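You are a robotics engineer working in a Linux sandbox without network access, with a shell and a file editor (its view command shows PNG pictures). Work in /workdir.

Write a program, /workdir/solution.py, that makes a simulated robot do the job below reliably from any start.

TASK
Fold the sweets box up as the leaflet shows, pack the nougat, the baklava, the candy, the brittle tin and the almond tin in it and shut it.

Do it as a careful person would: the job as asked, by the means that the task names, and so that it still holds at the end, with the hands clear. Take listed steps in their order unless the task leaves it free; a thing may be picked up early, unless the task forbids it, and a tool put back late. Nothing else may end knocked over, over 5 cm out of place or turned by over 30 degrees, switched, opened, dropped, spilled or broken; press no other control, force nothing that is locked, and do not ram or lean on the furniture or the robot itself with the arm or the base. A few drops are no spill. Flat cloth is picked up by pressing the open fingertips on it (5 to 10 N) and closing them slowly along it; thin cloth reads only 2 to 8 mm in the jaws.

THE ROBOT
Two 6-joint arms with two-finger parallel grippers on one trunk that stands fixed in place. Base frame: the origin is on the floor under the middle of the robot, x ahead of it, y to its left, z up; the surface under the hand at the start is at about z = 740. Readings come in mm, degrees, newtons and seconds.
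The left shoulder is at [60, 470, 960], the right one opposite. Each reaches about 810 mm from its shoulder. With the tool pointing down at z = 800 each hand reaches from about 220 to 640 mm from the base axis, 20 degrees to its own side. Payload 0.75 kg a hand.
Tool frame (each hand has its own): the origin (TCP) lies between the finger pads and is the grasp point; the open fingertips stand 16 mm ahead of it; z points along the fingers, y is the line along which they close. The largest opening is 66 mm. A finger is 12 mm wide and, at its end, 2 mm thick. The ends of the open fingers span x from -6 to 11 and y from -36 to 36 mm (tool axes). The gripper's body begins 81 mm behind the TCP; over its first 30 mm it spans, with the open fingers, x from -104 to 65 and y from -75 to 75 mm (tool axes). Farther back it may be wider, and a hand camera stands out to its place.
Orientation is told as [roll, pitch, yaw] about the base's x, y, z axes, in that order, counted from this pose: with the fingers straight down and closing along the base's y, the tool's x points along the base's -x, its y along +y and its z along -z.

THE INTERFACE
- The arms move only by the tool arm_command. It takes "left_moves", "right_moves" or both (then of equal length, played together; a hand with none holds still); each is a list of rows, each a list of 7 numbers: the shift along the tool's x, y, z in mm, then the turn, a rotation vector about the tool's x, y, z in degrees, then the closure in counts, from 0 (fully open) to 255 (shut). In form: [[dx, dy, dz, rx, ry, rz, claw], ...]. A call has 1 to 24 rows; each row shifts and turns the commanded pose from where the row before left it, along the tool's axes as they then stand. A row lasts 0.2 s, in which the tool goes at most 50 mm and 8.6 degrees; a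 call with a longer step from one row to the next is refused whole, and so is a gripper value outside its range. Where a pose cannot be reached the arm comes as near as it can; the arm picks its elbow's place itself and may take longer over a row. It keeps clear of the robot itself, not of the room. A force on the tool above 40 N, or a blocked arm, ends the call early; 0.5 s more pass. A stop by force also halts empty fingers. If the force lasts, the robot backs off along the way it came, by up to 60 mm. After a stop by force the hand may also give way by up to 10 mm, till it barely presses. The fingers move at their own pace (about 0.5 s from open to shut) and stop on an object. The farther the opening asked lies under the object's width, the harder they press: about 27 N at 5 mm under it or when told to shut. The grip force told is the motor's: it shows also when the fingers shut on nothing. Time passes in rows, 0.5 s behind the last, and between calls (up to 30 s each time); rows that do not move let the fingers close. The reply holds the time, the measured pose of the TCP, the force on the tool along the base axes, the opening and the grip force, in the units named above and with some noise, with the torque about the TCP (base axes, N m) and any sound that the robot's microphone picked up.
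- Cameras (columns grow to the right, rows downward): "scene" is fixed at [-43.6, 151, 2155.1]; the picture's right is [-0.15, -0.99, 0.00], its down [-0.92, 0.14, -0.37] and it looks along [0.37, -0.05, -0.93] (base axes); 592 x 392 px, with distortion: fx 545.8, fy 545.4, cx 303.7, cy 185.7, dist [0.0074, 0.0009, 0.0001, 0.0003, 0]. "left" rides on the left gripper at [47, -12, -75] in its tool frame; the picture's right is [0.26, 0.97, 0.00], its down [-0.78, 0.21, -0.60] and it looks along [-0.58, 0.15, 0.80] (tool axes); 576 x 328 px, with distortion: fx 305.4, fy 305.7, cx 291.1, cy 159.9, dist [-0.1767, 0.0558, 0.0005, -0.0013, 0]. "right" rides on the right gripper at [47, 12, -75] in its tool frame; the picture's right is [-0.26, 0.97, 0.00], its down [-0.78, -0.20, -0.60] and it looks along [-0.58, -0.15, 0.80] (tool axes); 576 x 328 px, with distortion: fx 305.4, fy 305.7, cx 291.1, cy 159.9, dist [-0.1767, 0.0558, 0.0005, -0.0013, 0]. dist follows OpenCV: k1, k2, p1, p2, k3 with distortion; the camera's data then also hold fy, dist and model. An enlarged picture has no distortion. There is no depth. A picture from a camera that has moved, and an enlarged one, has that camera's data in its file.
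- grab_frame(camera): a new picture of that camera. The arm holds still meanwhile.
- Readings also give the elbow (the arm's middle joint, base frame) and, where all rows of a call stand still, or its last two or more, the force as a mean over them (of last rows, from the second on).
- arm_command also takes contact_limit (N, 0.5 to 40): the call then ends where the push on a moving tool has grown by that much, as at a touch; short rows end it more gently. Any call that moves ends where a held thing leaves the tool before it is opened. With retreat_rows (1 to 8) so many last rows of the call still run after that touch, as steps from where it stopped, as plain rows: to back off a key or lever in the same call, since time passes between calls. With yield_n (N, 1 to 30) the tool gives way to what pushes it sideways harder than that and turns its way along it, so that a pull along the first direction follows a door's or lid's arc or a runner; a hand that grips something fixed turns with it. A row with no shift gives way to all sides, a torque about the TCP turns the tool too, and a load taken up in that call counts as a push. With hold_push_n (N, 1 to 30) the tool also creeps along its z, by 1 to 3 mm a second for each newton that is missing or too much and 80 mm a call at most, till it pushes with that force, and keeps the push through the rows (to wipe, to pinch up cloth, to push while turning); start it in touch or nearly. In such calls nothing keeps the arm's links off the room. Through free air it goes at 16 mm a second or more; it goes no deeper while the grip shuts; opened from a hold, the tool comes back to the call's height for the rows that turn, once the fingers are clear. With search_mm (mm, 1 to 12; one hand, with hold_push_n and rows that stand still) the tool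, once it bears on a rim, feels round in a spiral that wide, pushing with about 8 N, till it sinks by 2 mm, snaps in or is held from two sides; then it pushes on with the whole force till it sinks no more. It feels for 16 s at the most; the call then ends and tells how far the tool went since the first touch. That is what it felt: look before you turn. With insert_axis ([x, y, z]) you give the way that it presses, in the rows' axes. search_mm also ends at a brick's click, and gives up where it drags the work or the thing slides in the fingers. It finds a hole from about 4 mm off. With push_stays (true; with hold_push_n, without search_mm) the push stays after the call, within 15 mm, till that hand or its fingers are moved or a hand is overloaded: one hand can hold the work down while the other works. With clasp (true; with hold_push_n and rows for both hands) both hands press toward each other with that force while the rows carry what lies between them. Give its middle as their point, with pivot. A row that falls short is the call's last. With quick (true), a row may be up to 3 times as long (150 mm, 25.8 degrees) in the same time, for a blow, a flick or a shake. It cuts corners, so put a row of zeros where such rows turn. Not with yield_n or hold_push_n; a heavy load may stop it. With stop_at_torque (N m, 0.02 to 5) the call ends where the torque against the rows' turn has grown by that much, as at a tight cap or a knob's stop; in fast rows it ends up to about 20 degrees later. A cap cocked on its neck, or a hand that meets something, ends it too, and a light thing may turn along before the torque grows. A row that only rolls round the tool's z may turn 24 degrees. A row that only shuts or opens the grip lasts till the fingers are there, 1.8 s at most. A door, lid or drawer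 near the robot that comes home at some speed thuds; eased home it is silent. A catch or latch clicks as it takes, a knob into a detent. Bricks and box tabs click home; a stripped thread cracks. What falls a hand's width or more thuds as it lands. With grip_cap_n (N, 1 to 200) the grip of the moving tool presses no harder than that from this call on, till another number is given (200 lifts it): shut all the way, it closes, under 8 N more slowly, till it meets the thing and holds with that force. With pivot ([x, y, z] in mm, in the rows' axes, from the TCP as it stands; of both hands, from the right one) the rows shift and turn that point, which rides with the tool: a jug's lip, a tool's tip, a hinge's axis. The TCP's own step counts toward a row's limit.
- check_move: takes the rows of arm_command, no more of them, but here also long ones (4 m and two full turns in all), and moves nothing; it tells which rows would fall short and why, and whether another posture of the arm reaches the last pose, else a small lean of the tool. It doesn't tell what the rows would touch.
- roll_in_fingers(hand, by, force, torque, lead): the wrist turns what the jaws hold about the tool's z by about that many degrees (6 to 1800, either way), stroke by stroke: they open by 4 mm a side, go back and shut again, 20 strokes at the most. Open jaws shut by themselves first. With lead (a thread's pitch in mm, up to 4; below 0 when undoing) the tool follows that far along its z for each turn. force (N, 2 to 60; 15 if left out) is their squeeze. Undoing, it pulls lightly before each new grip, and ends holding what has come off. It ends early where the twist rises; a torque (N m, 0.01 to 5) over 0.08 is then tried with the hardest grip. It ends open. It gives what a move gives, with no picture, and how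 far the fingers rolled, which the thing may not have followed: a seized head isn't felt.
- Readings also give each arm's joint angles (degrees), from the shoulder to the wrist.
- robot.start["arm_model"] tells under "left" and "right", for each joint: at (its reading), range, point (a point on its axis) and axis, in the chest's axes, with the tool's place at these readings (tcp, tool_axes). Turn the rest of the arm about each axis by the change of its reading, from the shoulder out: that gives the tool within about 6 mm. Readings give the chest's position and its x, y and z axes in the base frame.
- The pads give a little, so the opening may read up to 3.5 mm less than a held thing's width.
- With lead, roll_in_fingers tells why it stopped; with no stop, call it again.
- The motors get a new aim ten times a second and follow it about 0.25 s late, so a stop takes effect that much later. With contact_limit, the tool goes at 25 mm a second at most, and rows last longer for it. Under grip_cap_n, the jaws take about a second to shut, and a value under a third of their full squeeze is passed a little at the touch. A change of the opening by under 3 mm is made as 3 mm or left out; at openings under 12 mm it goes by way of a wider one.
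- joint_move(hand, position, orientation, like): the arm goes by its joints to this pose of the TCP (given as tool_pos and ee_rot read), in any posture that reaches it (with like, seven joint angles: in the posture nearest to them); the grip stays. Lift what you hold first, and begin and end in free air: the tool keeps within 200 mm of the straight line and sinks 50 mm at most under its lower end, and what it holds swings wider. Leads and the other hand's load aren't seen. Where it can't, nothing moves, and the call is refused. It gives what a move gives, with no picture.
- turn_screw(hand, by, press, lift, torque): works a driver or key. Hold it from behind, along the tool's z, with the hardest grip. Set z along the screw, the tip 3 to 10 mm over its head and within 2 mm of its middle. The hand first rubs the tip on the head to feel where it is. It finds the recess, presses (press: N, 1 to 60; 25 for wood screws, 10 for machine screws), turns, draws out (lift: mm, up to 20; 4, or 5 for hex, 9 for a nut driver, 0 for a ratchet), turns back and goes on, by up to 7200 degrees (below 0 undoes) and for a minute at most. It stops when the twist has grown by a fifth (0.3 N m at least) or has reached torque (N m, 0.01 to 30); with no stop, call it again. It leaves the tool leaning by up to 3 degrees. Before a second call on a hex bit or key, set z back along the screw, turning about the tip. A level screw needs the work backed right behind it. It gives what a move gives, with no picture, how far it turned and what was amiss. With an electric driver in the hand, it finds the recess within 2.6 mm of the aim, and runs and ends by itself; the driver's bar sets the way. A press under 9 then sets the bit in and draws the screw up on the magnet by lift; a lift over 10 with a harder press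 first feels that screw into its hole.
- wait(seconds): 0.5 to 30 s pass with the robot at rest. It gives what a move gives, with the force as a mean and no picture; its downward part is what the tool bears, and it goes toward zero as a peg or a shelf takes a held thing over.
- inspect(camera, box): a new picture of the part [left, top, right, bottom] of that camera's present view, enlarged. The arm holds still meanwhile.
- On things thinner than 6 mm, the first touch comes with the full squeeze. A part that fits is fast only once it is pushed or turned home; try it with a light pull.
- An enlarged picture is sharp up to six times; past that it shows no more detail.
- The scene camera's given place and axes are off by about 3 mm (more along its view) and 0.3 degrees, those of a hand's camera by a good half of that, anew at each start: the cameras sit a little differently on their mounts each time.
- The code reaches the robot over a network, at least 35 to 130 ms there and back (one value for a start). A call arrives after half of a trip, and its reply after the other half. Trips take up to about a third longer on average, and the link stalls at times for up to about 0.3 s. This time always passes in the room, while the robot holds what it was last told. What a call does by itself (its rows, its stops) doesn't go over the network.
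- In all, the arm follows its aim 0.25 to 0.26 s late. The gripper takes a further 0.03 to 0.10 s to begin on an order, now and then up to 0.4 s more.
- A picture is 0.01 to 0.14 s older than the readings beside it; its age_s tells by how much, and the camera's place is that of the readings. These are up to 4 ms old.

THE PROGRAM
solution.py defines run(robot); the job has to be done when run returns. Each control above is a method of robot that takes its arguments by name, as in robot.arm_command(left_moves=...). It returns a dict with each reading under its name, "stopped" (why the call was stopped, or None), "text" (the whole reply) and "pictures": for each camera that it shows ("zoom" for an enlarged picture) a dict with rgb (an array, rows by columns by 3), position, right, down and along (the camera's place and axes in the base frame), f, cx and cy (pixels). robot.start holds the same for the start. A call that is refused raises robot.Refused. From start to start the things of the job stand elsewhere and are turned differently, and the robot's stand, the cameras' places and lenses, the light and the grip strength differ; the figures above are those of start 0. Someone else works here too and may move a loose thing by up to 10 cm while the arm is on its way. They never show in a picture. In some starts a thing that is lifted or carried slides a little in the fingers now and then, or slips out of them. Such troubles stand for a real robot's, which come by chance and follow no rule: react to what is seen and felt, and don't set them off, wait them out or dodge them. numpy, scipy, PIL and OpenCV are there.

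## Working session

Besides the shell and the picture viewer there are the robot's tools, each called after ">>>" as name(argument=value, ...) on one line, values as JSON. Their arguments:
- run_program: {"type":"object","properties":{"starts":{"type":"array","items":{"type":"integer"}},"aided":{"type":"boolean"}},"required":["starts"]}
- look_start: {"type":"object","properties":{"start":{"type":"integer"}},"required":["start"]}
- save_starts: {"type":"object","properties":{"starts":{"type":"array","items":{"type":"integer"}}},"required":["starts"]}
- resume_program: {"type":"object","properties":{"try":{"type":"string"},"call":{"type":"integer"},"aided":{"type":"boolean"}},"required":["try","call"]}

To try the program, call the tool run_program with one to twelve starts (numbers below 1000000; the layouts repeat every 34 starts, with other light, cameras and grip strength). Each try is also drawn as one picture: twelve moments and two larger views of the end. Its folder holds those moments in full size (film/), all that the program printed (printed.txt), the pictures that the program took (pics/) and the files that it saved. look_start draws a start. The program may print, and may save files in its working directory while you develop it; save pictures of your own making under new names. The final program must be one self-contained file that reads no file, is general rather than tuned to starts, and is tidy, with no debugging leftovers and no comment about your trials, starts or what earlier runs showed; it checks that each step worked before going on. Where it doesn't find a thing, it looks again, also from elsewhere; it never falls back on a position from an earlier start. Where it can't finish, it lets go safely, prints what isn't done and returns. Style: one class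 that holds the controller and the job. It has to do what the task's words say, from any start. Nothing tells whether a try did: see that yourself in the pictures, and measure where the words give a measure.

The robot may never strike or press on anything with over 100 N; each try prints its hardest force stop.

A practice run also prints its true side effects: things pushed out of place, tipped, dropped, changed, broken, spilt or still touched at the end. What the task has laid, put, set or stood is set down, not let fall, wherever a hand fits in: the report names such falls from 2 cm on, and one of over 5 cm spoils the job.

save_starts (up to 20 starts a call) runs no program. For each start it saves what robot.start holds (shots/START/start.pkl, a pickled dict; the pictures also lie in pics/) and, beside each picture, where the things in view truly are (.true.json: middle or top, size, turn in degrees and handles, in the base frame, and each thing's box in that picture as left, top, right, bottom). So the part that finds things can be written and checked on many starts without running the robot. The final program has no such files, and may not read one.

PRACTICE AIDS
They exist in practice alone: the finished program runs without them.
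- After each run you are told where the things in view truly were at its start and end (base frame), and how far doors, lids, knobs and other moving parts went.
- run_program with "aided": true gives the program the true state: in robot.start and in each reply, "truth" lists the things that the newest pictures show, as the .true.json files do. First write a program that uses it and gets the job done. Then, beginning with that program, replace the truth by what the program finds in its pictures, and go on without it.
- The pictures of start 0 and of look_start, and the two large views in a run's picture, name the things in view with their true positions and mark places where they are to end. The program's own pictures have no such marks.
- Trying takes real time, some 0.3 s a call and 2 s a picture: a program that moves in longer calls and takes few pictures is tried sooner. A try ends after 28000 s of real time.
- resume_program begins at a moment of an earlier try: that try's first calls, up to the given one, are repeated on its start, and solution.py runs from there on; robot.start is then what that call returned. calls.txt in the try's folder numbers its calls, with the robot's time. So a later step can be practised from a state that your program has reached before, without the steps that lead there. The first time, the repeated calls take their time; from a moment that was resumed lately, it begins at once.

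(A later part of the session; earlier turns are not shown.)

```bash
cd /workdir; cat dev/main.py; cat dev/dbg.py
```

```text
    # ------------------------------------------------------------------ the job

    def attempt(self, action, *arguments, moved=()):
        """Try an action, come clear whatever happens, and look at the box; tells whether the action ran through."""
        try:
            action(*arguments)
            self.troubles = 0
        except (Failed, self.robot.Refused) as trouble:
            print("Trouble:", trouble)
            self.troubles += 1
            self.withdraw()
        self.observe(moved)
        return not self.troubles

    def station(self, middle):
        """The place, square between the arms, that has the box's y = middle in front of the trunk."""
        lid = np.sign(cos(self.place[2]))
        x = max(402 if middle else 385, self.near_edge + 92)
        return np.array([x, -middle * lid, self.place[2] - wrap(self.place[2] - 90 + 90 * lid)])

    def make_room(self, clear=68, within=(6, 14, 4)):
        """Move the sweets out of the way and slide the blank square between the arms."""
        for _ in range(12):
            station = self.station(75)
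            zone = self.zone(np.linspace(self.place, station, 5))
            near = [n for n, p in self.sweets.items() if cv2.pointPolygonTest(zone, tuple(p[:2]), True) > -clear]
            if near:
                self.attempt(self.set_aside, near[0], zone)
            elif (abs(self.place - station) > within).any():
                self.attempt(self.drag, station)
            else:
                return
        raise Failed("the blank could not be slid into place")

    def work_on(self, name, action, *arguments):
        """Try an action on a panel, after putting the box back in its place if it has strayed."""
        self.make_room(40, (10, 25, 6))
        self.attempt(action, *arguments, moved=[name])

    def centre_box(self):
        for _ in range(3):
            if (abs(self.place - self.station(0)) > (14, 18, 180)).any():
                self.attempt(self.drag, np.r_[self.station(0)[:2], self.place[2]])

    def start_fold(self, name, height, middle, enough):
        for trim in (0, 0, 1, -1, 2, -2, 0, 1):
            if self.folds[name] < enough:
                self.work_on(name, self.pinch, name, height, middle, trim)
        if self.folds[name] < enough:
            raise Failed(f"the {title(name)} did not come off the table")

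    def fold(self, name, goal, enough, action, start=lambda: None):
        """Bend a panel to goal, and farther each time, till it stays at enough."""
        for _ in range(6):
            if self.folds[name] >= enough:
                return
            start()
            self.work_on(name, action, goal)
            if self.folds[name] > enough - 20:
                goal = min(152, goal + (enough + 4 - self.folds[name]) / 0.62)
        if self.folds[name] < enough - 6:
            raise Failed(f"the {title(name)} does not stay up")

    def fold_up(self, name, height, middle, goal, enough):
        self.fold(name, goal, enough, partial(self.bend, name, height, middle),
                  partial(self.start_fold, name, height, middle, 16))
        self.mark(title(name).replace(' ', '_'))

    def fold_sides(self):
        for side in (1, -1):
            self.fold_up(("side", side), 50, 0, 140, 80)

    def fold_front(self):
        self.start_fold("inner", 49, 0, 12)
        for side in (1, -1):
            self.fold(("front ear", side), 136, 76, partial(self.tuck, ("front ear", side)))
        self.mark('ears')
        for _ in range(4):
            if self.folds["front"] < 10:
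                self.start_fold("inner", 49, 0, 10)
            if not self.locked():
                self.work_on("front", self.roll_over)
        if not self.locked():
            raise Failed("the front wall did not lock")

    def fold_back(self):
        for side in (1, -1):
            self.fold(("back ear", side), 140, 76, partial(self.tuck, ("back ear", side)))
        self.mark('bears')
        for side in (1, -1):
            self.fold_up(("wing", side), 42, 228, 141, 86)
        self.fold_up("flap", 42, 0, 128, 70)
        for _ in range(5):
            if self.folds["back"] > 36:
                self.mark('back')
                return
            self.work_on("back", self.raise_back if self.folds["back"] > 18 else self.lift_lid)
        if self.folds["back"] < 18:
            raise Failed("the back wall did not come up")

    def slot(self, name):
        """A sweet's place in the box: in one of two rows, the one on its own hand's side."""
        across, left = SWEETS[name].slot
        at = carry(self.box(), (across, 2.5 + left * np.sign(cos(self.place[2])), 0))
        return np.r_[at[:2], self.place[2] + 90]

    def packed(self, name):
        """Whether a sweet lies in its place in the box."""
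        miss = self.sweets[name] - self.slot(name)
        return np.linalg.norm(miss[:2]) < 7 and (SWEETS[name].round or abs(wrap(2 * miss[2])) < 24)

    def stow(self, name):
        """Put a sweet in its place, by way of a handier spot if need be, and look at it there."""
        self.examine(name)
        if self.packed(name):
            return
        if self.transfer_plan(name, self.slot(name), (0,))[0] > 2 or self.in_box(self.sweets[name]):
            self.transfer(name, self.slot(name), (0,))
        else:
            self.set_aside(name, self.zone([self.place]))
        self.examine(name)

    def put_in(self, name):
        for _ in range(6):
            self.centre_box()
            if self.attempt(self.stow, name) and self.packed(name):
                return
        raise Failed(f"the {name} is not in its place")

    def pack(self):
        """Pack the sweets in their order, then go over them once more."""
        for name in [*SWEETS] * 2:
            self.put_in(name)
        self.mark('packed')

    def close(self):
        for _ in range(4):
            self.attempt(self.shut, moved=["back"])
            if self.folds["back"] + self.folds["lid"] > 176:
                return
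        raise Failed("the lid does not stay shut")

    def work(self, first=0):
        steps = [("finding the blank", self.calibrate), ("laying it square", self.make_room),
                 ("the side walls", self.fold_sides), ("the front wall", self.fold_front),
                 ("the back wall and the lid", self.fold_back), ("packing", self.pack), ("shutting", self.close)]
        for i, (_, step) in enumerate(steps):
            if i < first: continue  #dev
            try:
                step()
                self.mark(f'step{i + 1}')
            except (Failed, self.robot.Refused) as trouble:
                print(f"Stopped, because {trouble}. Not done: {', '.join(what for what, _ in steps[i:])}.")
                with suppress(Failed, self.robot.Refused):
                    self.withdraw()
                    self.stand_by()
                return
        print("The box is folded, packed and shut.")


import pickle,os,time
np.set_printoptions(precision=1,suppress=True,linewidth=220)
SHORT={'left side':('side',-1),'right side':('side',1),'left front ear':('front ear',-1),'right front ear':('front ear',1),'left back ear':('back ear',-1),'right back ear':('back ear',1),'left lid wing':('wing',-1),'right lid wing':('wing',1),'front wall':'front','wall top':'rim','inner wall':'inner','back wall':'back','lid':'lid','lid flap':'flap'}
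_print=print;T0=time.time()
def print(*a):
    with open('o.txt','a') as f: _print(*a,file=f)
class Dev(BoxFolder):
    def __init__(s,robot,state=None):
        s.log=[];s.tr={};s.ncall=0;s.easel=None
        if state:
            s.__dict__.update(pickle.load(open('/workdir/runs/'+state,'rb')));s.robot=robot;s.log=[];s.views=[];s.fresh={};s.troubles=0;s.random=np.random.default_rng(0)
            if s.easel is None: s.find_easel()
            if 'left_tool_pos' in robot.start: s.reply=robot.start
        else: BoxFolder.__init__(s,robot)
        s.note(robot.start)
    def note(s,r):
        s.now={t['name']:t for t in r.get('truth') or []};s.tr.update(s.now);s.piv={**getattr(s,'piv',{}),**s.now};s.fresh={**getattr(s,'fresh',{}),**s.angles()}
    def call(s,control,**k):
        r=BoxFolder.call(s,control,**k);s.ncall+=1;s.note(r)
        s.log.append((control,k,{a:b for a,b in r.items() if a!='pictures'},{h:s.goal[h].copy() for h in HANDS},s.place.copy(),dict(s.folds)))
        return r
    def mark(s,name):
        pickle.dump({k:v for k,v in s.__dict__.items() if k not in('robot','log','reply','views')}|{'reply':{a:b for a,b in s.reply.items() if a!='pictures'}},open(name+'.pkl','wb'));print('MARK',name,'call',s.ncall,'t',s.reply['clock'],'real',int(time.time()-T0))
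    def angles(s):
        return {SHORT[n[11:]]:t['now'] for n,t in s.now.items() if 'now' in t}
    def rep(s,tag,h=None):
        b=s.tr.get('sweets box',{});o=''
        if h: o=f"tip {carry(inverse(s.box()),s.pose(h)[:3,3])} e {s.box()[:3,:3].T@(s.pose(h)[:3,3]-s.goal[h][:3,3])} F {s.box()[:3,:3].T@s.reply[h+'_contact_force']} w {s.reply[h+'_gripper_width']}"
        nm=lambda k:k if isinstance(k,str) else k[0].replace('front ','f').replace('back ','b')+'+-'[k[1]<0]
        snd=[l for l in s.reply['text'].split('\n') if 'sound' in l or 'hear' in l or 'click' in l]
        print(s.ncall,tag,o,'|',*[int(v) for v in b.get('centre',[])],b.get('yaw'),b.get('tilt') or '',' '.join(f'{nm(k)}={v:.1f}' for k,v in s.angles().items() if abs(v)>.6),*snd)
    def say(s,*a):
        global print
        p=print
        def print(*a):
            with open('v.txt','a') as f: _print(*a,file=f)
        s.rep(*a);print=p
    def finish(s):
        pickle.dump(s.log,open('log.pkl','wb'));s.mark('end')
    def zoom(s,cam,p,half):
        return s.close_up(cam,carry(s.box(),p)+half*np.r_[np.eye(3),-np.eye(3)])
    def keep(s,kind,**k):
        k['views']=[{a:b for a,b in v.items() if a not in('red','blue','tone','card','clear','hsv')} for v in k['views']]
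        for v in k['views']: v['rgb']=cv2.imencode('.png',v['rgb'])[1]
        with open('seen.pkl','ab') as f: pickle.dump(dict(k,kind=kind,call=s.ncall,errors=s.errors,mount=s.mount,white=dict(s.white),near=s.near_edge),f)
    def observe(s,moved=()):
        before=s.place.copy(),dict(s.folds);s.fresh={};s.piv={};t=time.time()
        try: BoxFolder.observe(s,moved)
        finally:
            mine=s.place.copy(),dict(s.folds)
            if s.fresh: s.folds={**s.folds,**s.fresh};truth_place(s)
            true=s.place.copy(),dict(s.folds);s.place,s.folds=mine
            nm=lambda k:k if isinstance(k,str) else k[0].replace('front ','f').replace('back ','b')+'+-'[k[1]<0]
            print(s.ncall,'SEE',s.place,'err',s.place-true[0],' '.join(f"{nm(k)}={v:.0f}"+(f"({true[1][k]:.0f})" if k in s.fresh else '') for k,v in s.folds.items() if abs(v-before[1][k])>3 or k in moved or abs(v-true[1][k])>3))
            s.keep('box',views=s.views,before=before,moved=moved,place=true[0],folds=true[1],known=list(s.fresh),sweets=dict(s.sweets),mine=mine,true={n:s.piv[n] for n in SWEETS if n in s.piv})
    def seen_sweet(s,view,name,place,miss,height=0):
        t=s.now.get(name);print(s.ncall,'SWEET',name,height or '',place,round(miss,1),'true',t and t['centre']+[t['yaw'],t['tilt']])
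        s.keep('sweet',views=[view],name=name,height=height,sweets=dict(s.sweets),place=s.place.copy(),folds=dict(s.folds),true={n:s.now[n] for n in SWEETS if n in s.now})
def run(robot):
    s=Dev(robot,STATE)
    try: exp(s)
    except Exception:
        import traceback;print(traceback.format_exc()[-900:])
    finally: s.finish()
PIV={'front':(0,-84),'rim':(0,-134),'inner':(0,-140.8),'back':(0,84),'lid':(0,134.2),'flap':(0,292.2)}
for _s in(1,-1): PIV.update({('side',_s):(84*_s,0),('front ear',_s):(109.7*_s,-80.8),('back ear',_s):(109.7*_s,80.8),('wing',_s):(79.6*_s,213.4)})
def truth_place(s):
    s.now=s.piv;F=panel_frames(s.folds);A=[(0,0)];P=[s.now['sweets box']['centre'][:2]] if 'sweets box' in s.now else []
    if not P: A=[]
    known=s.angles()
    for n,t in s.now.items():
        if 'pivot' in t:
            k=SHORT[n[11:]];p=PANELS[k][0];ok=True
            while p!='floor': ok&=p in known;p=PANELS[p][0]
            if ok: A.append(carry(F[PANELS[k][0]],(*PIV[k],1.5))[:2]);P.append(t['pivot'][:2])
    A=np.array(A,float);P=np.array(P,float)
    if len(A)<3: print('few truth');return
    a,p=A-A.mean(0),P-P.mean(0);yaw=np.degrees(np.arctan2((a[:,0]*p[:,1]-a[:,1]*p[:,0]).sum(),(a*p).sum()))
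    s.place=np.r_[(P-A@turn(2,yaw)[:2,:2].T).mean(0),s.place[2]+wrap(yaw-s.place[2])]

def replay(s,run,upto):
    L=pickle.load(open(f'/workdir/runs/{run}/log.pkl','rb'));end=pickle.load(open(f'/workdir/runs/{run}/end.pkl','rb'))['ncall'];off=end-len(L)
    for c,k,r,goal,place,folds in L[s.ncall-off:upto-off]:
        s.reply=r
        for h in HANDS:
            for row in k.get(h+'_moves',[]): s.command[h]=s.command[h]@frame(spin(row[3:6]),row[:3]);s.claw[h]=row[6]
            if c=='joint_move' and k['hand']==h: s.command[h]=frame(Rotation.from_euler('xyz',k['orientation'],degrees=True).as_matrix()@DOWN,k['position'])
            if 'now the measured one' in r['text']: s.command[h]=s.aim_for(h,s.motors(h),np.zeros(6),(0,0,0))
    s.goal,s.place,s.folds=L[upto-off][3:6];s.ncall=upto;s.reply=s.robot.start
```

```bash
cd /workdir; sed -n 1,300p dev/job.py
```

```text
    # ------------------------------------------------------------------ planning

    def whim(self, tries=0):
        """A random share of a choice's worth, so that what has failed is tried in another way."""
        return self.random.normal(0, min(3, self.troubles + tries))

    def standing(self, folds, skip=()):
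        """The panels that are off the table, as blocks (map from the base frame, low corner, high corner)."""
        found = []
        for name, F in panel_frames(folds).items():
            outline = np.array(PANELS[name][3], float)
            if name not in skip and carry(F, np.c_[outline, 0 * outline[:, 0]])[:, 2].max() > 4:
                found.append((inverse(self.box() @ F), np.r_[outline.min(0), 0], np.r_[outline.max(0), CARD]))
        return found

    def lying(self, skip=None):
        """The sweets as blocks."""
        return [(inverse(on_table(place)), size * (-0.5, -0.5, 0), size * (0.5, 0.5, 1) + CARD * UP)
                for name, place in self.sweets.items() if name != skip for size in [np.array(SWEETS[name].size)]]

    def room(self, balls, blocks, touching=()):
        """Least gap from a hand to table, trunk, easel and blocks; the fingers may touch the last named."""
        centre, radius, depth = balls[:, :3], balls[:, 3], balls[:, 4]
        weight = np.maximum(1, 70 / (depth + 20))
        gaps = [(centre[:, 2] - radius - TABLE - CARD)[depth > 40], trunk_gap(balls) + 10]
        for group, part in (([*blocks, self.easel], depth > 0), (touching, depth > 70)):
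            for F, low, high in group:
                p = carry(F, centre)
                gaps.append(((np.linalg.norm(p - np.clip(p, low, high), axis=1) - radius) * weight)[part])
        return min(gap.min() for gap in gaps)

    def slack(self, hand, poses, forces=(0, 0, 0)):
        """How far the joints keep from their limits, and the arm from the trunk, while the fingertips push."""
        q = np.array([self.solve(hand, M) for M in poses])
        if abs(np.diff(q, axis=0, prepend=q[:1])).max() > 100 or (q > JOINT_HIGH).any() or (q < JOINT_LOW).any():
            return -1.0
        if np.any(forces):
            forces = np.broadcast_to(forces, (len(q), 3))
            q = np.r_[q, q + [joint_loads(hand, *pair)[1] / SERVO for pair in zip(q, forces)]]
        low, high = (q - JOINT_LOW) * (1, 1, 1, 1, 0.4, 0.5), (JOINT_HIGH - q) * (1, 1, 1, 1, 1, 0.5)
        tips = [arm_chain(hand, a)[0] @ frame(p=TIP) for a in q]
        near = [hand_balls(hand, M, OPEN) for M in tips if M[0, 3] < 380]
        return min(low.min(), high.min(), *(trunk_gap(balls)[0] / 2 for balls in near))

    @staticmethod
    def tips_at(point, R):
        """Pose with orientation R whose fingertips' lower edge is at a point."""
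        return frame(R, point) @ frame(p=(4.5 * np.sign(R[2, 0]) * (abs(R[2, 0]) > 0.1), 0, 0))

    def tips_on(self, spot, R):
        return self.tips_at(carry(self.box(), spot), R)

    def holds(self, hand, spots, scenes, force, rolls=(0, 180)):
        """Ways to press the fingertips on one of the spots, as (room, worth, pose, opening, balls), best first."""
        found = []
        for (spot, worth), heading, tilt, roll in product(spots, range(-110, 31, 20), (0, 15, 25, 35, 45), rolls):
            M = self.tips_on(spot, lean(heading * SIDE[hand], tilt, roll))
            slack = self.slack(hand, [M], force)
            if slack > 2 and self.margin(hand, self.back_off(M, 65)) > 2:
                for opening in (OPEN, 40) if spot[2] == CARD else (0,):
                    balls = hand_balls(hand, M, opening)
                    room = min(self.room(balls[balls[:, 4] > 15], scene) for scene in scenes)
                    balls = np.r_[balls, hand_balls(hand, self.back_off(M, 65), opening)[2 * len(FINGER):]]
                    found.append((min(slack * 2, room, 18), worth - tilt / 15 + opening / 15, M, opening, balls))
        return sorted(found, key=lambda o: -o[0] - o[1])

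    @staticmethod
    def pair(works, holds):
        """The way to work and the way to hold that suit each other best, as (merit, room, work, hold)."""
        best = (-np.inf, -np.inf, None, None)
        for work, hold in product(works, holds):
            if min(work[0], hold[0]) + work[1] + hold[1] > best[0]:
                room = min(work[0], hold[0], room_between(work[-1], hold[-1]) - 10)
                best = max(best, (room + work[1] + hold[1], room, work, hold), key=lambda b: b[0])
        return best

    def plan(self, courses, marks, spots, moving, hidden=()):
        """Choose among (hand, worth, course) and among the spots where the other hand may hold the card."""
        family = set(moving) | {n for n in PANELS if PANELS[n][0] in moving}
        others, choices = self.standing(self.folds, family | set(hidden)) + self.lying(), []
        own = [self.standing({**self.folds, **courses[0][2](u).folds}, set(PANELS) - family) for u in marks]
        for hand in sorted({c[0] for c in courses}):
            works = []
            for _, worth, course in (c for c in courses if c[0] == hand):
                steps = [course(u) for u in marks]
                slack = self.slack(hand, [s.pose for s in steps], [1.5 * s.force for s in steps])
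                above = self.back_off(frame(p=-14 * unit(steps[0].force * (1, 1, 0))) @ steps[0].pose, 120)
                if slack > 2 and self.margin(hand, above) > 2:
                    balls = [hand_balls(hand, step.pose, step.opening) for step in steps]
                    room = min(self.room(b, others, o) for b, o in zip(balls, own))
                    balls.append(hand_balls(hand, above, steps[0].opening)[2 * len(FINGER):])
                    works.append((min(2 * slack, room, 18), worth + self.whim(), hand, course, np.vstack(balls)))
            holds = self.holds(OTHER[hand], spots, [others + o for o in own], -21 * UP)
            choices.append(self.pair(sorted(works, key=lambda o: -o[0] - o[1]), holds))
        _, room, work, hold = max(choices, key=lambda c: c[0])
        if room < -2:
            raise Failed(f"there is no room for both hands at the {title(moving[0])}")
        print('plan', title(moving[0]), round(room, 1), np.round(work[:2], 1), work[2], work[3](marks[0]).pose[:3, 2], np.round(hold[:2], 1), carry(inverse(self.box()), hold[2][:3, 3]), hold[2][:3, 2], hold[3])  #dev
        return work[2], work[3], hold[2], hold[3]

    # ------------------------------------------------------------------ working on the card

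    def press_down(self, hand, M, opening, force):
        """Put the fingertips on the card and keep them pressed."""
        self.travel(hand, self.back_off(M, 65), opening)
        self.move(hand, frame(p=6 * UP) @ M, step=12)
        self.bear_down(hand, M, opening, force)

    def bear_down(self, hand, M, opening, force):
        """From just above M, feel for the card and press on it with a force."""
        push = np.r_[force, 0][:4]
        self.settle(hand)
        self.follow(**{hand: self.line(hand, [M], step=3) + [(M, opening, (0, 0, -6, push[3]))]})
        self.goal[hand] = M = self.pose(hand)
        self.follow(**{hand: [(M, opening, push * (k, k, k, 1)) for k in (0.6, 0.85, 1)]})
        self.say('press', hand)
        short = -push[2] - self.reply[hand + "_contact_force"][2]
        if abs(short) > 3:
            self.follow(**{hand: [(M, opening, push - (0, 0, np.clip(0.8 * short, -6, 3), 0))]})

    def let_up(self, hand):
        M = self.goal[hand]
        path = [(M, self.opening(hand), self.push[hand] * k) for k in (0.6, 0.3, 0)]
        self.follow(**{hand: path + self.line(hand, [frame(p=8 * UP) @ M, self.back_off(M, 70)], step=15)})

    def play(self, hand, steps, gain=1.0, grip=None):
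        path = [(s.pose, s.opening, (*(gain * s.force), s.finger * s.opening / 2)) for s in steps]
        self.follow(grip, **{hand: path})

    def engage(self, hand, step, hold, spread, opening=0):
        """Hold the card down with the other hand and bring the working one to its first step."""
        push = unit(step.force * (1, 1, 0))
        wide = frame(p=-push * (3 if opening else 13)) @ step.pose
        self.travel(hand, self.back_off(wide, 120), max(opening, step.opening))
        self.press_down(OTHER[hand], hold, spread, -2 * push - 21 * UP)
        self.move(hand, self.back_off(wide, 55 if opening else 25), step=20)
        self.settle(hand, 2)
        self.move(hand, wide, step=8)
        self.settle(hand, 1.5)
        self.move(hand, step.pose, step=4, opening=step.opening)

    def steer(self, hand, course, start, goal, stride=12, short=1, stop=np.inf):
        """Push along a course, by as much force as it takes to keep up; tells how far it got, and the gain."""
        marks = np.arange(start, goal + 20.0)
        track = np.array([carry(s.pose, (0, s.finger * s.opening / 2, 0)) for s in map(course, marks)])
        at, gain, finger = start, 1.0, course(start).finger
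        for _ in range(40):
            aim = min(goal + 1, at + stride)
            self.play(hand, [course((at + aim) / 2), course(aim)], gain)
            miss = np.linalg.norm(track - carry(self.pose(hand), (0, finger * self.width(hand) / 2, 0)), axis=1)
            at = marks[miss.argmin()]
            gain = max(0.4, gain + 0.04 * (aim - at))
            self.say(f'aim {aim:.0f} got {at:.0f} off {miss.min():.1f} gain {gain:.2f}', hand)
            if at >= goal - short or gain > (1.5 if at > stop else 2.6) or miss.min() > 9:
                break
        self.rep(f'got {at:.0f} off {miss.min():.1f} gain {gain:.2f}', hand)
        return at, gain

    def ease(self, hand, course, at, gain):
        """Let a bent panel spring back gently, and take both hands off."""
        rest = 0.65 * (at - 17)
        self.folds.update(course(rest + 5).folds)
        self.follow(**{hand: [(s.pose, s.opening, (*(max(0, 0.7 * gain * (u - rest) / (at - rest)) * s.force), 0))
                              for u in np.linspace(at, rest - 6, 10) for s in [course(u)]]})
        self.say('eased', hand)
        self.move(hand, opening=min(OPEN, self.opening(hand) + 12))
        self.move(hand, self.goal[hand] @ frame(p=(0, 0, -45)), self.back_off(self.goal[hand], 85), step=15)
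        self.let_up(OTHER[hand])

    def tow(self, hand, places):
        """Poses of a hand whose fingertips stay on one spot of the card while it passes through the places."""
        things = self.lying() + self.standing(self.folds)

        def track(option, chosen=places):
            return [self.tips_at(carry(on_table(p), (*option[:2], CARD)), lean(*option[2:])) for p in chosen]

        def merit(option):
            poses = track(option, places[[0, -1]])
            slack = self.slack(hand, poses, -11 * UP)
            room = self.room(hand_balls(hand, poses[0], 40), things) if slack > 0 else -99
            return min(2 * slack, room, 14) - option[3] / 2 - abs(option[0]) / 30 + abs(option[1] - 75) / 30

        front = (-85, -55) if self.folds["front ear", 1] < 20 else (-25, -10)
        spots = front if hand == self.front_hand() else (205, 235)
        return track(max(product((-50, -20, 0, 20, 50), spots, SIDE[hand] * np.arange(-120, 1, 30), (0, 5, 15, 30),
                                 (0, 180)), key=merit))

    def drag(self, goal):
        """Slide the box to a place, with fingertips pressed on its floor and, while that lies flat, on its lid."""
        places = np.linspace(self.place, goal, int(max(abs(goal - self.place) * (1, 1, 2.5)) / 5) + 2)
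        hands = HANDS if self.folds["back"] + self.folds["lid"] < 10 else [self.front_hand()]
        tracks = {hand: self.tow(hand, places) for hand in hands}
        print('tow', *[(carry(inverse(self.box()), t[0][:3, 3]), t[0][:3, 2]) for t in tracks.values()])  #dev
        for hand in hands:
            self.travel(hand, self.back_off(tracks[hand][0], 65), 40)
        self.follow(**{h: self.line(h, [frame(p=10 * UP) @ tracks[h][0]], step=12) for h in hands})
        self.follow(**{h: self.line(h, tracks[h][:1], step=4) + [(tracks[h][0], 40, -10 * UP)] * 2 for h in hands})
        pull = {h: 4 * unit(tracks[h][-1][:3, 3] - tracks[h][0][:3, 3]) - 10 * UP for h in hands}
        self.follow(**{h: [(M, 40, pull[h]) for M in tracks[h][1:]] for h in hands})
        for h in hands: self.rep('dragged', h)  #dev
        self.place = np.array(goal, float)
        self.follow(**{h: [(self.pose(h), 40, -k * UP) for k in (8, 4)]
                       + [(frame(p=z * UP) @ self.pose(h), 40, (0, 0, 0)) for z in (5, 20, 45, 70)] for h in hands})

    def crease(self, name, along):
        """Frame of a crease on the table: x runs out over the flat panel, y along the crease."""
        _, point, axis, _ = PANELS[name]
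        axis = np.r_[axis, 0.0]
        return self.box() @ frame(np.c_[np.cross(UP, axis), -axis, UP], np.r_[point, 0] + along * abs(axis))

    @staticmethod
    def pinch_pose(C, tilt, finger, x, z, angle, width):
        """Pose with the inner fingertip at x, z by a crease, rolled inward by angle."""
        R = turn(1, -angle) @ turn(0, tilt) @ axes(-UP, (finger, 0, 0))
        return C @ frame(R, (x, 0, z + 4.5 * abs(sin(tilt)))) @ frame(p=(0, finger * width / 2, 0))

    def pinch(self, name, height, middle, trim, roll=42, press=21, inset=4):
        """Start a fold: one fingertip pins the crease, the other takes the edge, and the hand rolls inward."""
        width = height * cos(self.folds[name]) + inset
        level, wide = trim - np.degrees(np.arctan2(2.6, width)), width + 5
        blocks = self.standing(self.folds, [name] + [n for n in PANELS if PANELS[n][0] == name]) + self.lying()
        other = {h: self.balls(OTHER[h]) for h in HANDS}

        def merit(option):
            hand, along, tilt, finger = option
            poses = [self.pinch_pose(self.crease(name, middle + along), tilt, finger, -inset, z, a, width)
                     for z, a in ((60, 0), (CARD, 0), (CARD, roll / 2), (CARD, roll))]
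            slack = self.slack(hand, poses, -press * UP)
            balls = [hand_balls(hand, M, wide) for M in poses] if slack > 0 else []
            room = min([min(self.room(b, blocks), room_between(b, other[hand])) for b in balls] or [-99])
            return min(2 * slack, room, 16) - abs(tilt) / 4 - abs(along) / 15 + slack / 20

        best = max(product(HANDS, (-25, 0, 25), range(-30, 31, 10), (1, -1)), key=lambda o: merit(o) + self.whim())
        if merit(best) < -8:
            raise Failed(f"there is no room to pinch the {title(name)}")
        print('pinch', title(name), best, round(merit(best), 1))  #dev
        hand, along, tilt, finger = best
        C = self.crease(name, middle + along)
        pose = partial(self.pinch_pose, C, tilt, finger)
        self.travel(hand, pose(-inset, 25, level, wide), wide)
        self.move(hand, pose(-inset, 9, level, wide), step=8)
        self.bear_down(hand, pose(-inset, CARD, level, wide), wide, (0, 0, -press, -0.4 * finger * width))
        x, _, z = carry(inverse(C) @ self.pose(hand), (0, -finger * wide / 2, 0)) - 4.5 * abs(sin(tilt)) * UP
        self.rep(f'down x {x:.1f}', hand)
        force = self.push[hand][2] * UP - 5 * C[:3, 0]
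        self.move(hand, pose(x, z, level, width), force=(*force, -finger * width / 2), opening=height - 12, grip=16, rest=4)
        width = self.width(hand)
        x = carry(inverse(C) @ self.pose(hand), (0, -finger * width / 2, 0))[0]
        self.rep(f'shut x {x:.1f} z {z:.1f} p {-force[2]:.0f} g {self.reply[hand+"_finger_force"]}', hand)
        if width < height * cos(self.folds[name]) - 4:
            raise Failed(f"the fingers slid on the {title(name)}")
        self.goal[hand] = pose(x, z, level, width)
        force += UP * np.clip(np.linalg.norm(self.reply[hand + "_contact_force"]) - 26, 0, 5)
        self.move(hand, pose(x, z, level + roll, width), force=(*force, -finger * width / 2), step=6, rest=1)
        self.rep(f'roll {np.degrees(np.arccos(-self.pose(hand)[2,2])):.1f}', hand)
        if self.width(hand) > height - 9:
            self.call("wait", seconds=7)
            self.folds[name] = 25.0
        x = carry(inverse(C) @ self.pose(hand), (0, -finger * self.width(hand) / 2, 0))[0]
        self.move(hand, force=(0, 0, -press / 3, -finger * width / 2), rest=1)
        self.move(hand, pose(x, z, level + roll - 7, OPEN), force=(0, 0, -press / 3, -finger * OPEN / 2),
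                  opening=OPEN, rest=1)
        self.lift_off(hand, C, [pose(x - 2, z + up, level + roll / 3, OPEN) for up in (6, 60)])

    def lift_off(self, hand, C, poses):
        """Lift a hand from the crease C; if the blank sticks to a fingertip, put it back and hold it down."""
        other, down = OTHER[hand], frame(p=2 * UP) @ self.goal[hand]
        self.move(hand, *poses, grip=200)
        if self.lies_flat(other):
            return
        self.move(hand, poses[0], down, step=10)
        spots = [(carry(inverse(self.box()) @ C, (-d, a, CARD)).round(3), -d / 12)
                 for d in (60, 90, 120) for a in (-60, -30, 0, 30, 60)]
        holds = self.holds(other, spots, [self.standing(self.folds) + self.lying()], -21 * UP)
        balls = np.vstack([hand_balls(hand, M, OPEN) for M in (down, *poses)])
        _, room, _, hold = self.pair([(18, 0, balls)], holds)
        print('unstick', round(room, 1), hold and carry(inverse(self.box()), hold[2][:3, 3]))  #dev
        if room > -2:
            self.press_down(other, *hold[2:4], -21 * UP)
        self.move(hand, *poses, step=6)
        if room > -2:
            self.let_up(other)

    @staticmethod
    def bend_step(name, height, C, out, tilt, finger, angle):
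        """One finger's inner face behind a panel that stands at angle."""
        along, normal = np.array([cos(angle), 0, sin(angle)]), np.array([sin(angle), 0, -cos(angle)])
        out = np.interp(angle, (40, 100), (out, min(out, 5)))
        up = along if angle > 84 - out else np.array([sin(out + 6), 0, cos(out + 6)])
        tip = height * along + CARD / 2 * (normal + UP) - BITE * up
        tip[2] = max(tip[2], 4 + 4.5 * abs(sin(tilt)))
        opening = np.interp(angle, (30, 90), (36, 22))
        R = turn(1, out) @ turn(0, tilt) @ axes(-UP, (finger, 0, 0))
        lever = np.interp(angle, (75, 90), (height, height - BITE))
        rise = np.interp(angle, (15, 60, 90, 160), (35, 5, 0, -70))
        force = C[:3, :3] @ np.array([-cos(rise), 0, sin(rise)]) * 4.4 * height / lever / sin(angle + rise)
        return Step(C @ frame(R, tip) @ frame(p=(0, -finger * opening / 2, 0)), opening, force, finger, {name: angle})

    def bend(self, name, height, middle, goal):
```

```bash
cd /workdir; sed -n 300,563p dev/job.py
```

```text
    def bend(self, name, height, middle, goal):
        """Fold a half raised panel over to goal while the other hand holds the card down."""
        start = self.folds[name]
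        courses = [(hand, out / 4 - abs(tilt) / 10,
                    partial(self.bend_step, name, height, self.crease(name, middle + along), out, tilt, finger))
                   for hand, along, out, tilt, finger in product(
                       HANDS, (-15, 15), (5, 12, 20, 28), (-40, -30, -15, 0, 15, 30, 40), (1, -1))]
        C = inverse(self.box()) @ self.crease(name, middle)
        spots = [(carry(C, (-d, a, CARD)).round(3), -d / 12 - abs(a) / 25) for d in (85, 110) for a in (-45, 0, 45)]
        hand, course, *hold = self.plan(courses, np.linspace(start, goal, 5), spots, [name])
        self.engage(hand, course(start), *hold)
        at, gain = self.steer(hand, course, start, goal, stop=124 if name[0] == "side" else np.inf)
        self.call("wait", seconds=10)
        self.rep("dwelt", hand)
        self.ease(hand, course, at, gain)

    def ear_step(self, name, tilted, finger, angle):
        """One finger's inner face low behind an ear that has turned by angle."""
        end = np.sign(PANELS[name][1][1])
        F = self.box() @ panel_frames({**self.folds, name: angle})[name]
        inward = unit(F[:3, 2] * (1, 1, 0))
        facing = turn(2, name[1] * end * np.interp(angle, (0, 150), (8, -12))) @ inward
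        R = axes(tilted[:, 2], -finger * facing)
        tip = carry(F, (94.5 * name[1], np.interp(angle, (60, 140), (128, 133)) * end, -0.5))
        tip[2] = TABLE + np.interp(angle, (20, 60), (17, 11))
        opening = np.interp(angle, (120, 150), (10, 8)) + 38 * max(0, tilted[:, 2] @ inward)
        return Step(frame(R, tip) @ frame(p=(0, -finger * opening / 2, 0)), opening, 1.5 * inward, finger,
                    {name: angle})

    def tuck(self, name, goal):
        """Turn an ear inward."""
        start, inward = self.folds[name], -name[1] * self.box()[:3, 0]
        away = -np.sign(PANELS[name][1][1])
        aslant = unit(inward + away * self.box()[:3, 1])
        courses = [(hand, -tilt / 4 + 40 * min(0, R[:, 2] @ inward, R[:, 2] @ aslant),
                    partial(self.ear_step, name, R, finger))
                   for hand in HANDS for heading, tilt in [(0, 0), *product((-60, -90, -120), (8, 16, 24))]
                   for R in [lean(heading * SIDE[hand], tilt)] for finger in (1, -1)]
        spots = [((0, d, CARD), -d / 12) for d in (10, 30)] if away > 0 else [(RIM, 0)]
        hand, course, *hold = self.plan(courses, np.linspace(start, goal, 5), spots, [name])
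        self.engage(hand, course(start), *hold, opening=26)
        at, gain = self.steer(hand, course, start, goal, 18)
        self.call("wait", seconds=10)
        self.rep("dwelt", hand)
        self.ease(hand, course, at, gain)

    def roll_step(self, start, along, tilt, finger, angle):
        """The fingers behind the front wall, its rim and the inner wall, which have turned by angle in all."""
        usual = [[np.interp(u, ROLL.sum(1), column) for column in ROLL.T] for u in (sum(start), angle)]
        folds = usual[1] + np.subtract(start, usual[0]) * np.clip(1 - (angle - sum(start)) / 40, 0, 1)
        folds = dict(zip(("front", "rim", "inner"), folds))
        C = self.crease("front", along)
        F = inverse(C) @ self.box() @ panel_frames(folds)["inner"]
        tip = carry(F, (along, -141 - np.interp(angle, (120, 180, 270), (37, 35, 33)),
                        np.interp(angle, (90, 180, 220), (-3, -1, 0))))
        out = np.interp(angle, (20, 60, 180, 270), (32, 38, 38, 0))
        if angle < 60:
            under = carry(F, (along, -190, 0)) - BITE * np.array([sin(out - 20), 0, cos(out - 20)]) + (3, 0, 0)
            tip += min(1, (60 - angle) / 20) * (under - tip)
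            tip[2] = max(tip[2], 4)
        gap = np.interp(angle, (205, 245), (9, CARD / 2))
        rise = np.interp(angle, (15, 60, 105, 140, 180, 225, 270), (45, 25, 0, -45, -85, -75, -40))
        size = np.interp(angle, (15, 110, 140, 180, 225, 270), (2.5, 2.5, 4.5, 7, 6, 4))
        curled = start[1] + start[2] > CURLED
        if curled:
            share = np.clip((angle - sum(start) - 40) / 20, 0, 1)
            out, gap = out + 0.45 * (90 - folds["front"]), CARD / 2
            rise, size = share * rise, 3 + share * (size - 3)
        outside = tip @ (sin(folds["front"]), 0, -cos(folds["front"]))
        opening = min(OPEN, (gap - outside) / sin(folds["front"] + out))
        if angle < 160 and not curled:
            opening = np.interp(angle, (70, 140, 160), (0, 50, opening))
        R = turn(1, out) @ turn(0, tilt) @ axes(-UP, (-finger, 0, 0))
        force = C[:3, :3] @ np.array([-cos(rise), 0, sin(rise)]) * size
        return Step(C @ frame(R, tip) @ frame(p=(0, -finger * opening / 2, 0)), opening, force, finger, folds)

    def pressers(self, hand, balls, across=-79.5):
        """The best way for a hand to press on the rim beside the other one, as (room, pose)."""
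        far = np.sign(cos(self.place[2]))
        spots = [((x * far, across, 57), -abs(x + 55) / 15) for x in (-65, -50)]
        holds = self.holds(hand, spots, [self.lying()], -28 * UP, (90, 270))
        holds = [(room, worth + 8 * abs(M[:3, 0] @ self.box()[:3, 1]), M, b) for room, worth, M, _, b in holds]
        _, room, _, hold = self.pair([(18, 0, balls)], sorted(holds, key=lambda o: -o[0] - o[1]))
        return room, hold and hold[2]

    def roll_over(self):
        """Raise the front wall, roll the inner wall over the ears and press its tabs into their slots."""
        preset = [self.folds[name] for name in ("front", "rim", "inner")]
        start, along = sum(preset), 25 * np.sign(cos(self.place[2]))
        hand, other = self.front_hand(), OTHER[self.front_hand()]
        courses = []
        for tilt, finger in product((-20, -10, 0, 10, 20), (1, -1)):
            course = partial(self.roll_step, preset, along, tilt, finger)
            room = self.pressers(other, hand_balls(hand, course(270).pose, 10))[0]
            courses.append((hand, min(room, 12) - abs(tilt) / 3, course))
        spots = [((0, d, CARD), -d / 12) for d in (20, 40)]
        marks = [u for u in (start, 60, 105, 150, 190, 230, 270) if u >= start]
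        hand, course, *hold = self.plan(courses, marks, spots, ["front", "rim"], FRONT_EARS)
        self.engage(hand, course(start), *hold)
        if preset[1] + preset[2] <= CURLED:
            at, gain = self.steer(hand, course, start, 182, short=6)
            if at < 170:
                self.ease(hand, course, at, gain)
                return
            start = 180
        for part in np.array_split(np.linspace(start, 270, int(55 - start / 5))[1:], 3):
            self.play(hand, [course(u) for u in part])
            self.rep(f'v {part[-1]}', hand)
        self.folds.update(front=90.0, rim=58.0, inner=120.0)
        self.let_up(other)
        self.latch(hand, course(270).pose)

    def squeeze_wall(self, hand, M):
        """Close the fingers on the doubled wall, ease the grip so that the tabs can sink, and feel where it stands."""
        for grip in (12, 12, 14, 14, 16, 16, 16, 16):
            self.move(hand, M, opening=0, grip=grip, rest=4)
            self.say(f'squeeze {grip}', hand)
            if self.width(hand) < 9.5:
                break
        self.move(hand, M, grip=5, rest=4)
        outer_face = carry(inverse(self.box()), self.pose(hand)[:3, 3])[1] - self.width(hand) / 2
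        self.place[:2] += self.box()[:2, 1] * (outer_face + 85.1)
        self.rep(f'squeezed {self.place}', hand)

    def press_rim(self, hand, M, across, force):
        """Press on the rim beside the hand that holds it at M; tells to which side the fingertips slid off, if any."""
        other = OTHER[hand]
        room, P = self.pressers(other, self.balls(hand), across)
        print('presser', round(room, 1), P[:3, 2])  #dev
        if room < -2:
            raise Failed("there is no room to press on the rim")
        self.press_down(other, P, 0, -13 * UP)
        for push in (19, 24, force, force, force + 2):
            _, y, z = carry(inverse(self.box()), self.pose(other)[:3, 3])
            if z < 50 or self.heard.count("click") > 1:
                break
            ramp = np.linspace(self.push[other], (0, 0, -push, 0), 5)[1:]
            self.follow(**{other: [(self.goal[other], 0, part) for part in ramp]})
            self.follow(3, **{hand: [(M, 0, (0, 0, 0))] * 6})
            self.rep(f'press {push} {self.heard} w {self.width(hand)}', other)
        self.call("wait", seconds=3)
        return np.sign(y - across) * (z < 50)

    def latch(self, hand, M):
        """With the doubled wall between one hand's fingers, press on its rim with the other till the tabs click."""
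        other, self.heard, across = OTHER[hand], "", -79.5
        for force in (30, 32, 33, 34, 34):
            self.squeeze_wall(hand, M)
            try:
                across -= 1.5 * self.press_rim(hand, M, across, force)
            except Failed as trouble:
                print("Trouble:", trouble)
                across -= 1
            if self.pose(other)[2, 3] < TABLE + 70:
                self.let_up(other)
            if self.heard.count("click") > 1:
                break
        self.folds.update(LOCKED if "click" in self.heard else {"front": 52.0, "rim": 40.0, "inner": 73.0})
        self.move(hand, opening=28, grip=200, rest=2)
        self.move(hand, M @ frame(p=(0, 0, -60)), step=15)

    def front_hand(self):
        return "right" if cos(self.place[2]) > 0 else "left"

    def lift_step(self, name, along, out, finger, angle):
        """The fingers on a wing of the lid, which has risen by angle."""
        folds = {"back": angle, "lid": 0}
        F = self.box() @ panel_frames({**self.folds, **folds})[name]
        R = self.box()[:3, :3] @ turn(0, 0.7 * angle - out) @ axes(-UP, (finger, 0, 0))
        return Step(frame(R, carry(F, (103 * name[1], along, CARD / 2))), 26, F[:3, 1] * angle / 35, 0, folds)

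    def lift_lid(self, goal=70):
        """Take the lid by a wing and raise it, so that a hand can get behind it."""
        start = self.folds["back"]
        courses = [(hand, -abs(out - 30) / 10, partial(self.lift_step, ("wing", s), along, out, finger))
                   for hand, s, along, out, finger in product(HANDS, (1, -1), (195, 215), (20, 30, 40), (1, -1))]
        spots = [((x, y, CARD), y / 10) for x in (-30, 0, 30) for y in (-20, 10)]
        hand, course, *hold = self.plan(courses, np.linspace(start, goal, 4), spots, ["back", "lid"])
        self.travel(hand, course(start).pose @ frame(p=(0, 0, -70)), 26)
        self.press_down(OTHER[hand], *hold, -21 * UP)
        self.move(hand, course(start).pose, step=12)
        self.move(hand, opening=0, grip=12, rest=5)
        self.play(hand, [course(u)._replace(opening=0) for u in np.linspace(start, goal, 17)[1:]])
        self.rep('up', hand)
        self.call("wait", seconds=8)
        self.play(hand, [course(u)._replace(opening=0) for u in np.linspace(goal, 0.45 * goal, 9)], 0)
        self.folds.update(back=0.4 * goal, lid=0.0)
        self.move(hand, opening=26, grip=200, rest=1)
        self.move(hand, self.goal[hand] @ frame(p=(0, 0, -50)), step=15)
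        self.let_up(OTHER[hand])

    def lid_step(self, R, rest, reach, angle):
        """The shut fingertips on the outside of the lid, which points angle from flat."""
        back = np.interp(angle, (sum(rest), max(112, sum(rest) + 35)), (rest[0], 90))
        folds = {"back": back, "lid": angle - back}
        F = self.box() @ panel_frames(folds)["lid"]
        along, inward = F[:3, 1], F[:3, 2]
        clear = np.degrees(np.arctan2(R[:, 2] @ inward, -R[:, 2] @ along))
        short, depth = max(0, 12 - clear), np.interp(clear, (15, 50), (BITE + 5, 158 - reach))
        tip = carry(F, (0, 292.5 - depth * cos(short), -depth * sin(short))) - inward * 4 * abs(R[:, 0] @ inward)
        return Step(frame(R, tip), 0, inward * 170 / (175 - depth), 0, folds)

    def behind_lid(self, goal, reach, hold=None):
        """Hold the box by its rim and bring the other hand behind the lid; tells that hand and its course."""
        rest, hand = (self.folds["back"], self.folds["lid"]), OTHER[self.front_hand()]
        courses = [(hand, -abs(tilt - 45) / 5 - aside / 10,
                    partial(self.lid_step, lean(self.place[2] - 90 + aside * SIDE[hand], tilt, roll), rest, reach))
                   for tilt, aside, roll in product((30, 38, 45, 52), (0, 15, 30), (0, 90, 180, 270))]
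        _, course, pose, _ = self.plan(courses, np.linspace(sum(rest), goal, 5), [(RIM, 0)], ["back", "lid"])
        first = course(sum(rest))
        wide = frame(p=-12 * unit(first.force)) @ first.pose
        self.travel(hand, wide @ frame(p=(0, 0, -45)), 0)
        self.press_down(OTHER[hand], pose if hold is None else hold, 0, -18 * UP)
        self.move(hand, wide, step=10)
        return hand, course

    def raise_back(self):
        """Stand the back wall up and let its crease set."""
        start = self.folds["back"] + self.folds["lid"]
        hand, course = self.behind_lid(118, 70)
        self.play(hand, [course(u) for u in np.linspace(start, 118, 24)])
        self.rep('up', hand)
        self.call("wait", seconds=10)
        self.play(hand, [course(u) for u in np.linspace(118, 52, 14)], 0)
        self.folds.update(back=44.0, lid=12.0)
        self.move(hand, self.goal[hand] @ frame(p=(0, 0, -50)), step=15)
        self.let_up(OTHER[hand])

    def horn_pose(self, tilt, depth):
        """The shut fingers leaning out over the rim by tilt, with their tips depth past its inner corner."""
        R = lean(self.place[2] + 90, tilt, 180)
        return frame(R, carry(self.box(), (0, -75.5, 54))) @ frame(p=(4.5 + 0.3 * max(depth, 0), 0, depth))

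    def shut(self):
        """Push the lid down, with the other hand's fingers as a shoehorn for the flap."""
        start, front = self.folds["back"] + self.folds["lid"], self.front_hand()
        hand, course = self.behind_lid(150, 95, self.tips_on(RIM, lean(self.place[2] + 90, 45, 180)))
        self.play(hand, [course(u) for u in np.linspace(start, 144, 23)])
        self.rep('ajar', hand)
        M = self.goal[front]
        self.follow(**{front: [(M, 0, self.push[front] * k) for k in (0.6, 0.3, 0)]
                       + self.line(front, [self.horn_pose(44, 0) @ frame(p=(3, 0, 0)), self.horn_pose(42, 6)], step=4)})
        self.rep('horn', front)
        stages = np.array([(144, 42, 6, 1, 0), (148, 38, 7, 1, 1), (152, 27, 7, 2, 3), (158, 24, 7, 3, 4),
                           (163, 28, 7, 3.5, 4), (167, 35, 6, 3.5, 4), (171, 42, 5, 3.5, 4)])
        for a, b in zip(stages, stages[1:]):
            marks = np.linspace(a, b, 5)[1:]
            self.follow(**{front: [(self.horn_pose(*m[1:3]), 0, m[4] * self.box()[:3, 1] - 2 * UP) for m in marks],
                           hand: [(course(m[0]).pose, 0, m[3] * course(m[0]).force) for m in marks]})
            self.say(f'horn {b}', front)
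            self.rep(f'horn {b[0]}', hand)
        self.move(front, self.goal[front] @ frame(p=(0, 0, -12)), self.back_off(self.goal[front], 70), step=6)
        self.rep('off', hand)
        self.play(hand, [course(u) for u in np.linspace(172, 180, 6)], 3)
        self.play(hand, [course(180)] * 3, 5)
        self.rep('down', hand)
        if self.pose(hand)[2, 3] > course(177).pose[2, 3]:
            self.play(hand, [course(u) for u in np.linspace(168, 80, 22)], 0)
            self.folds.update(back=55.0, lid=45.0)
            self.move(hand, self.goal[hand] @ frame(p=(0, 0, -50)), step=15)
        else:
            self.call("wait", seconds=10)
            self.folds.update(back=89.0, lid=93.0, flap=87.0)
            self.let_up(hand)
```

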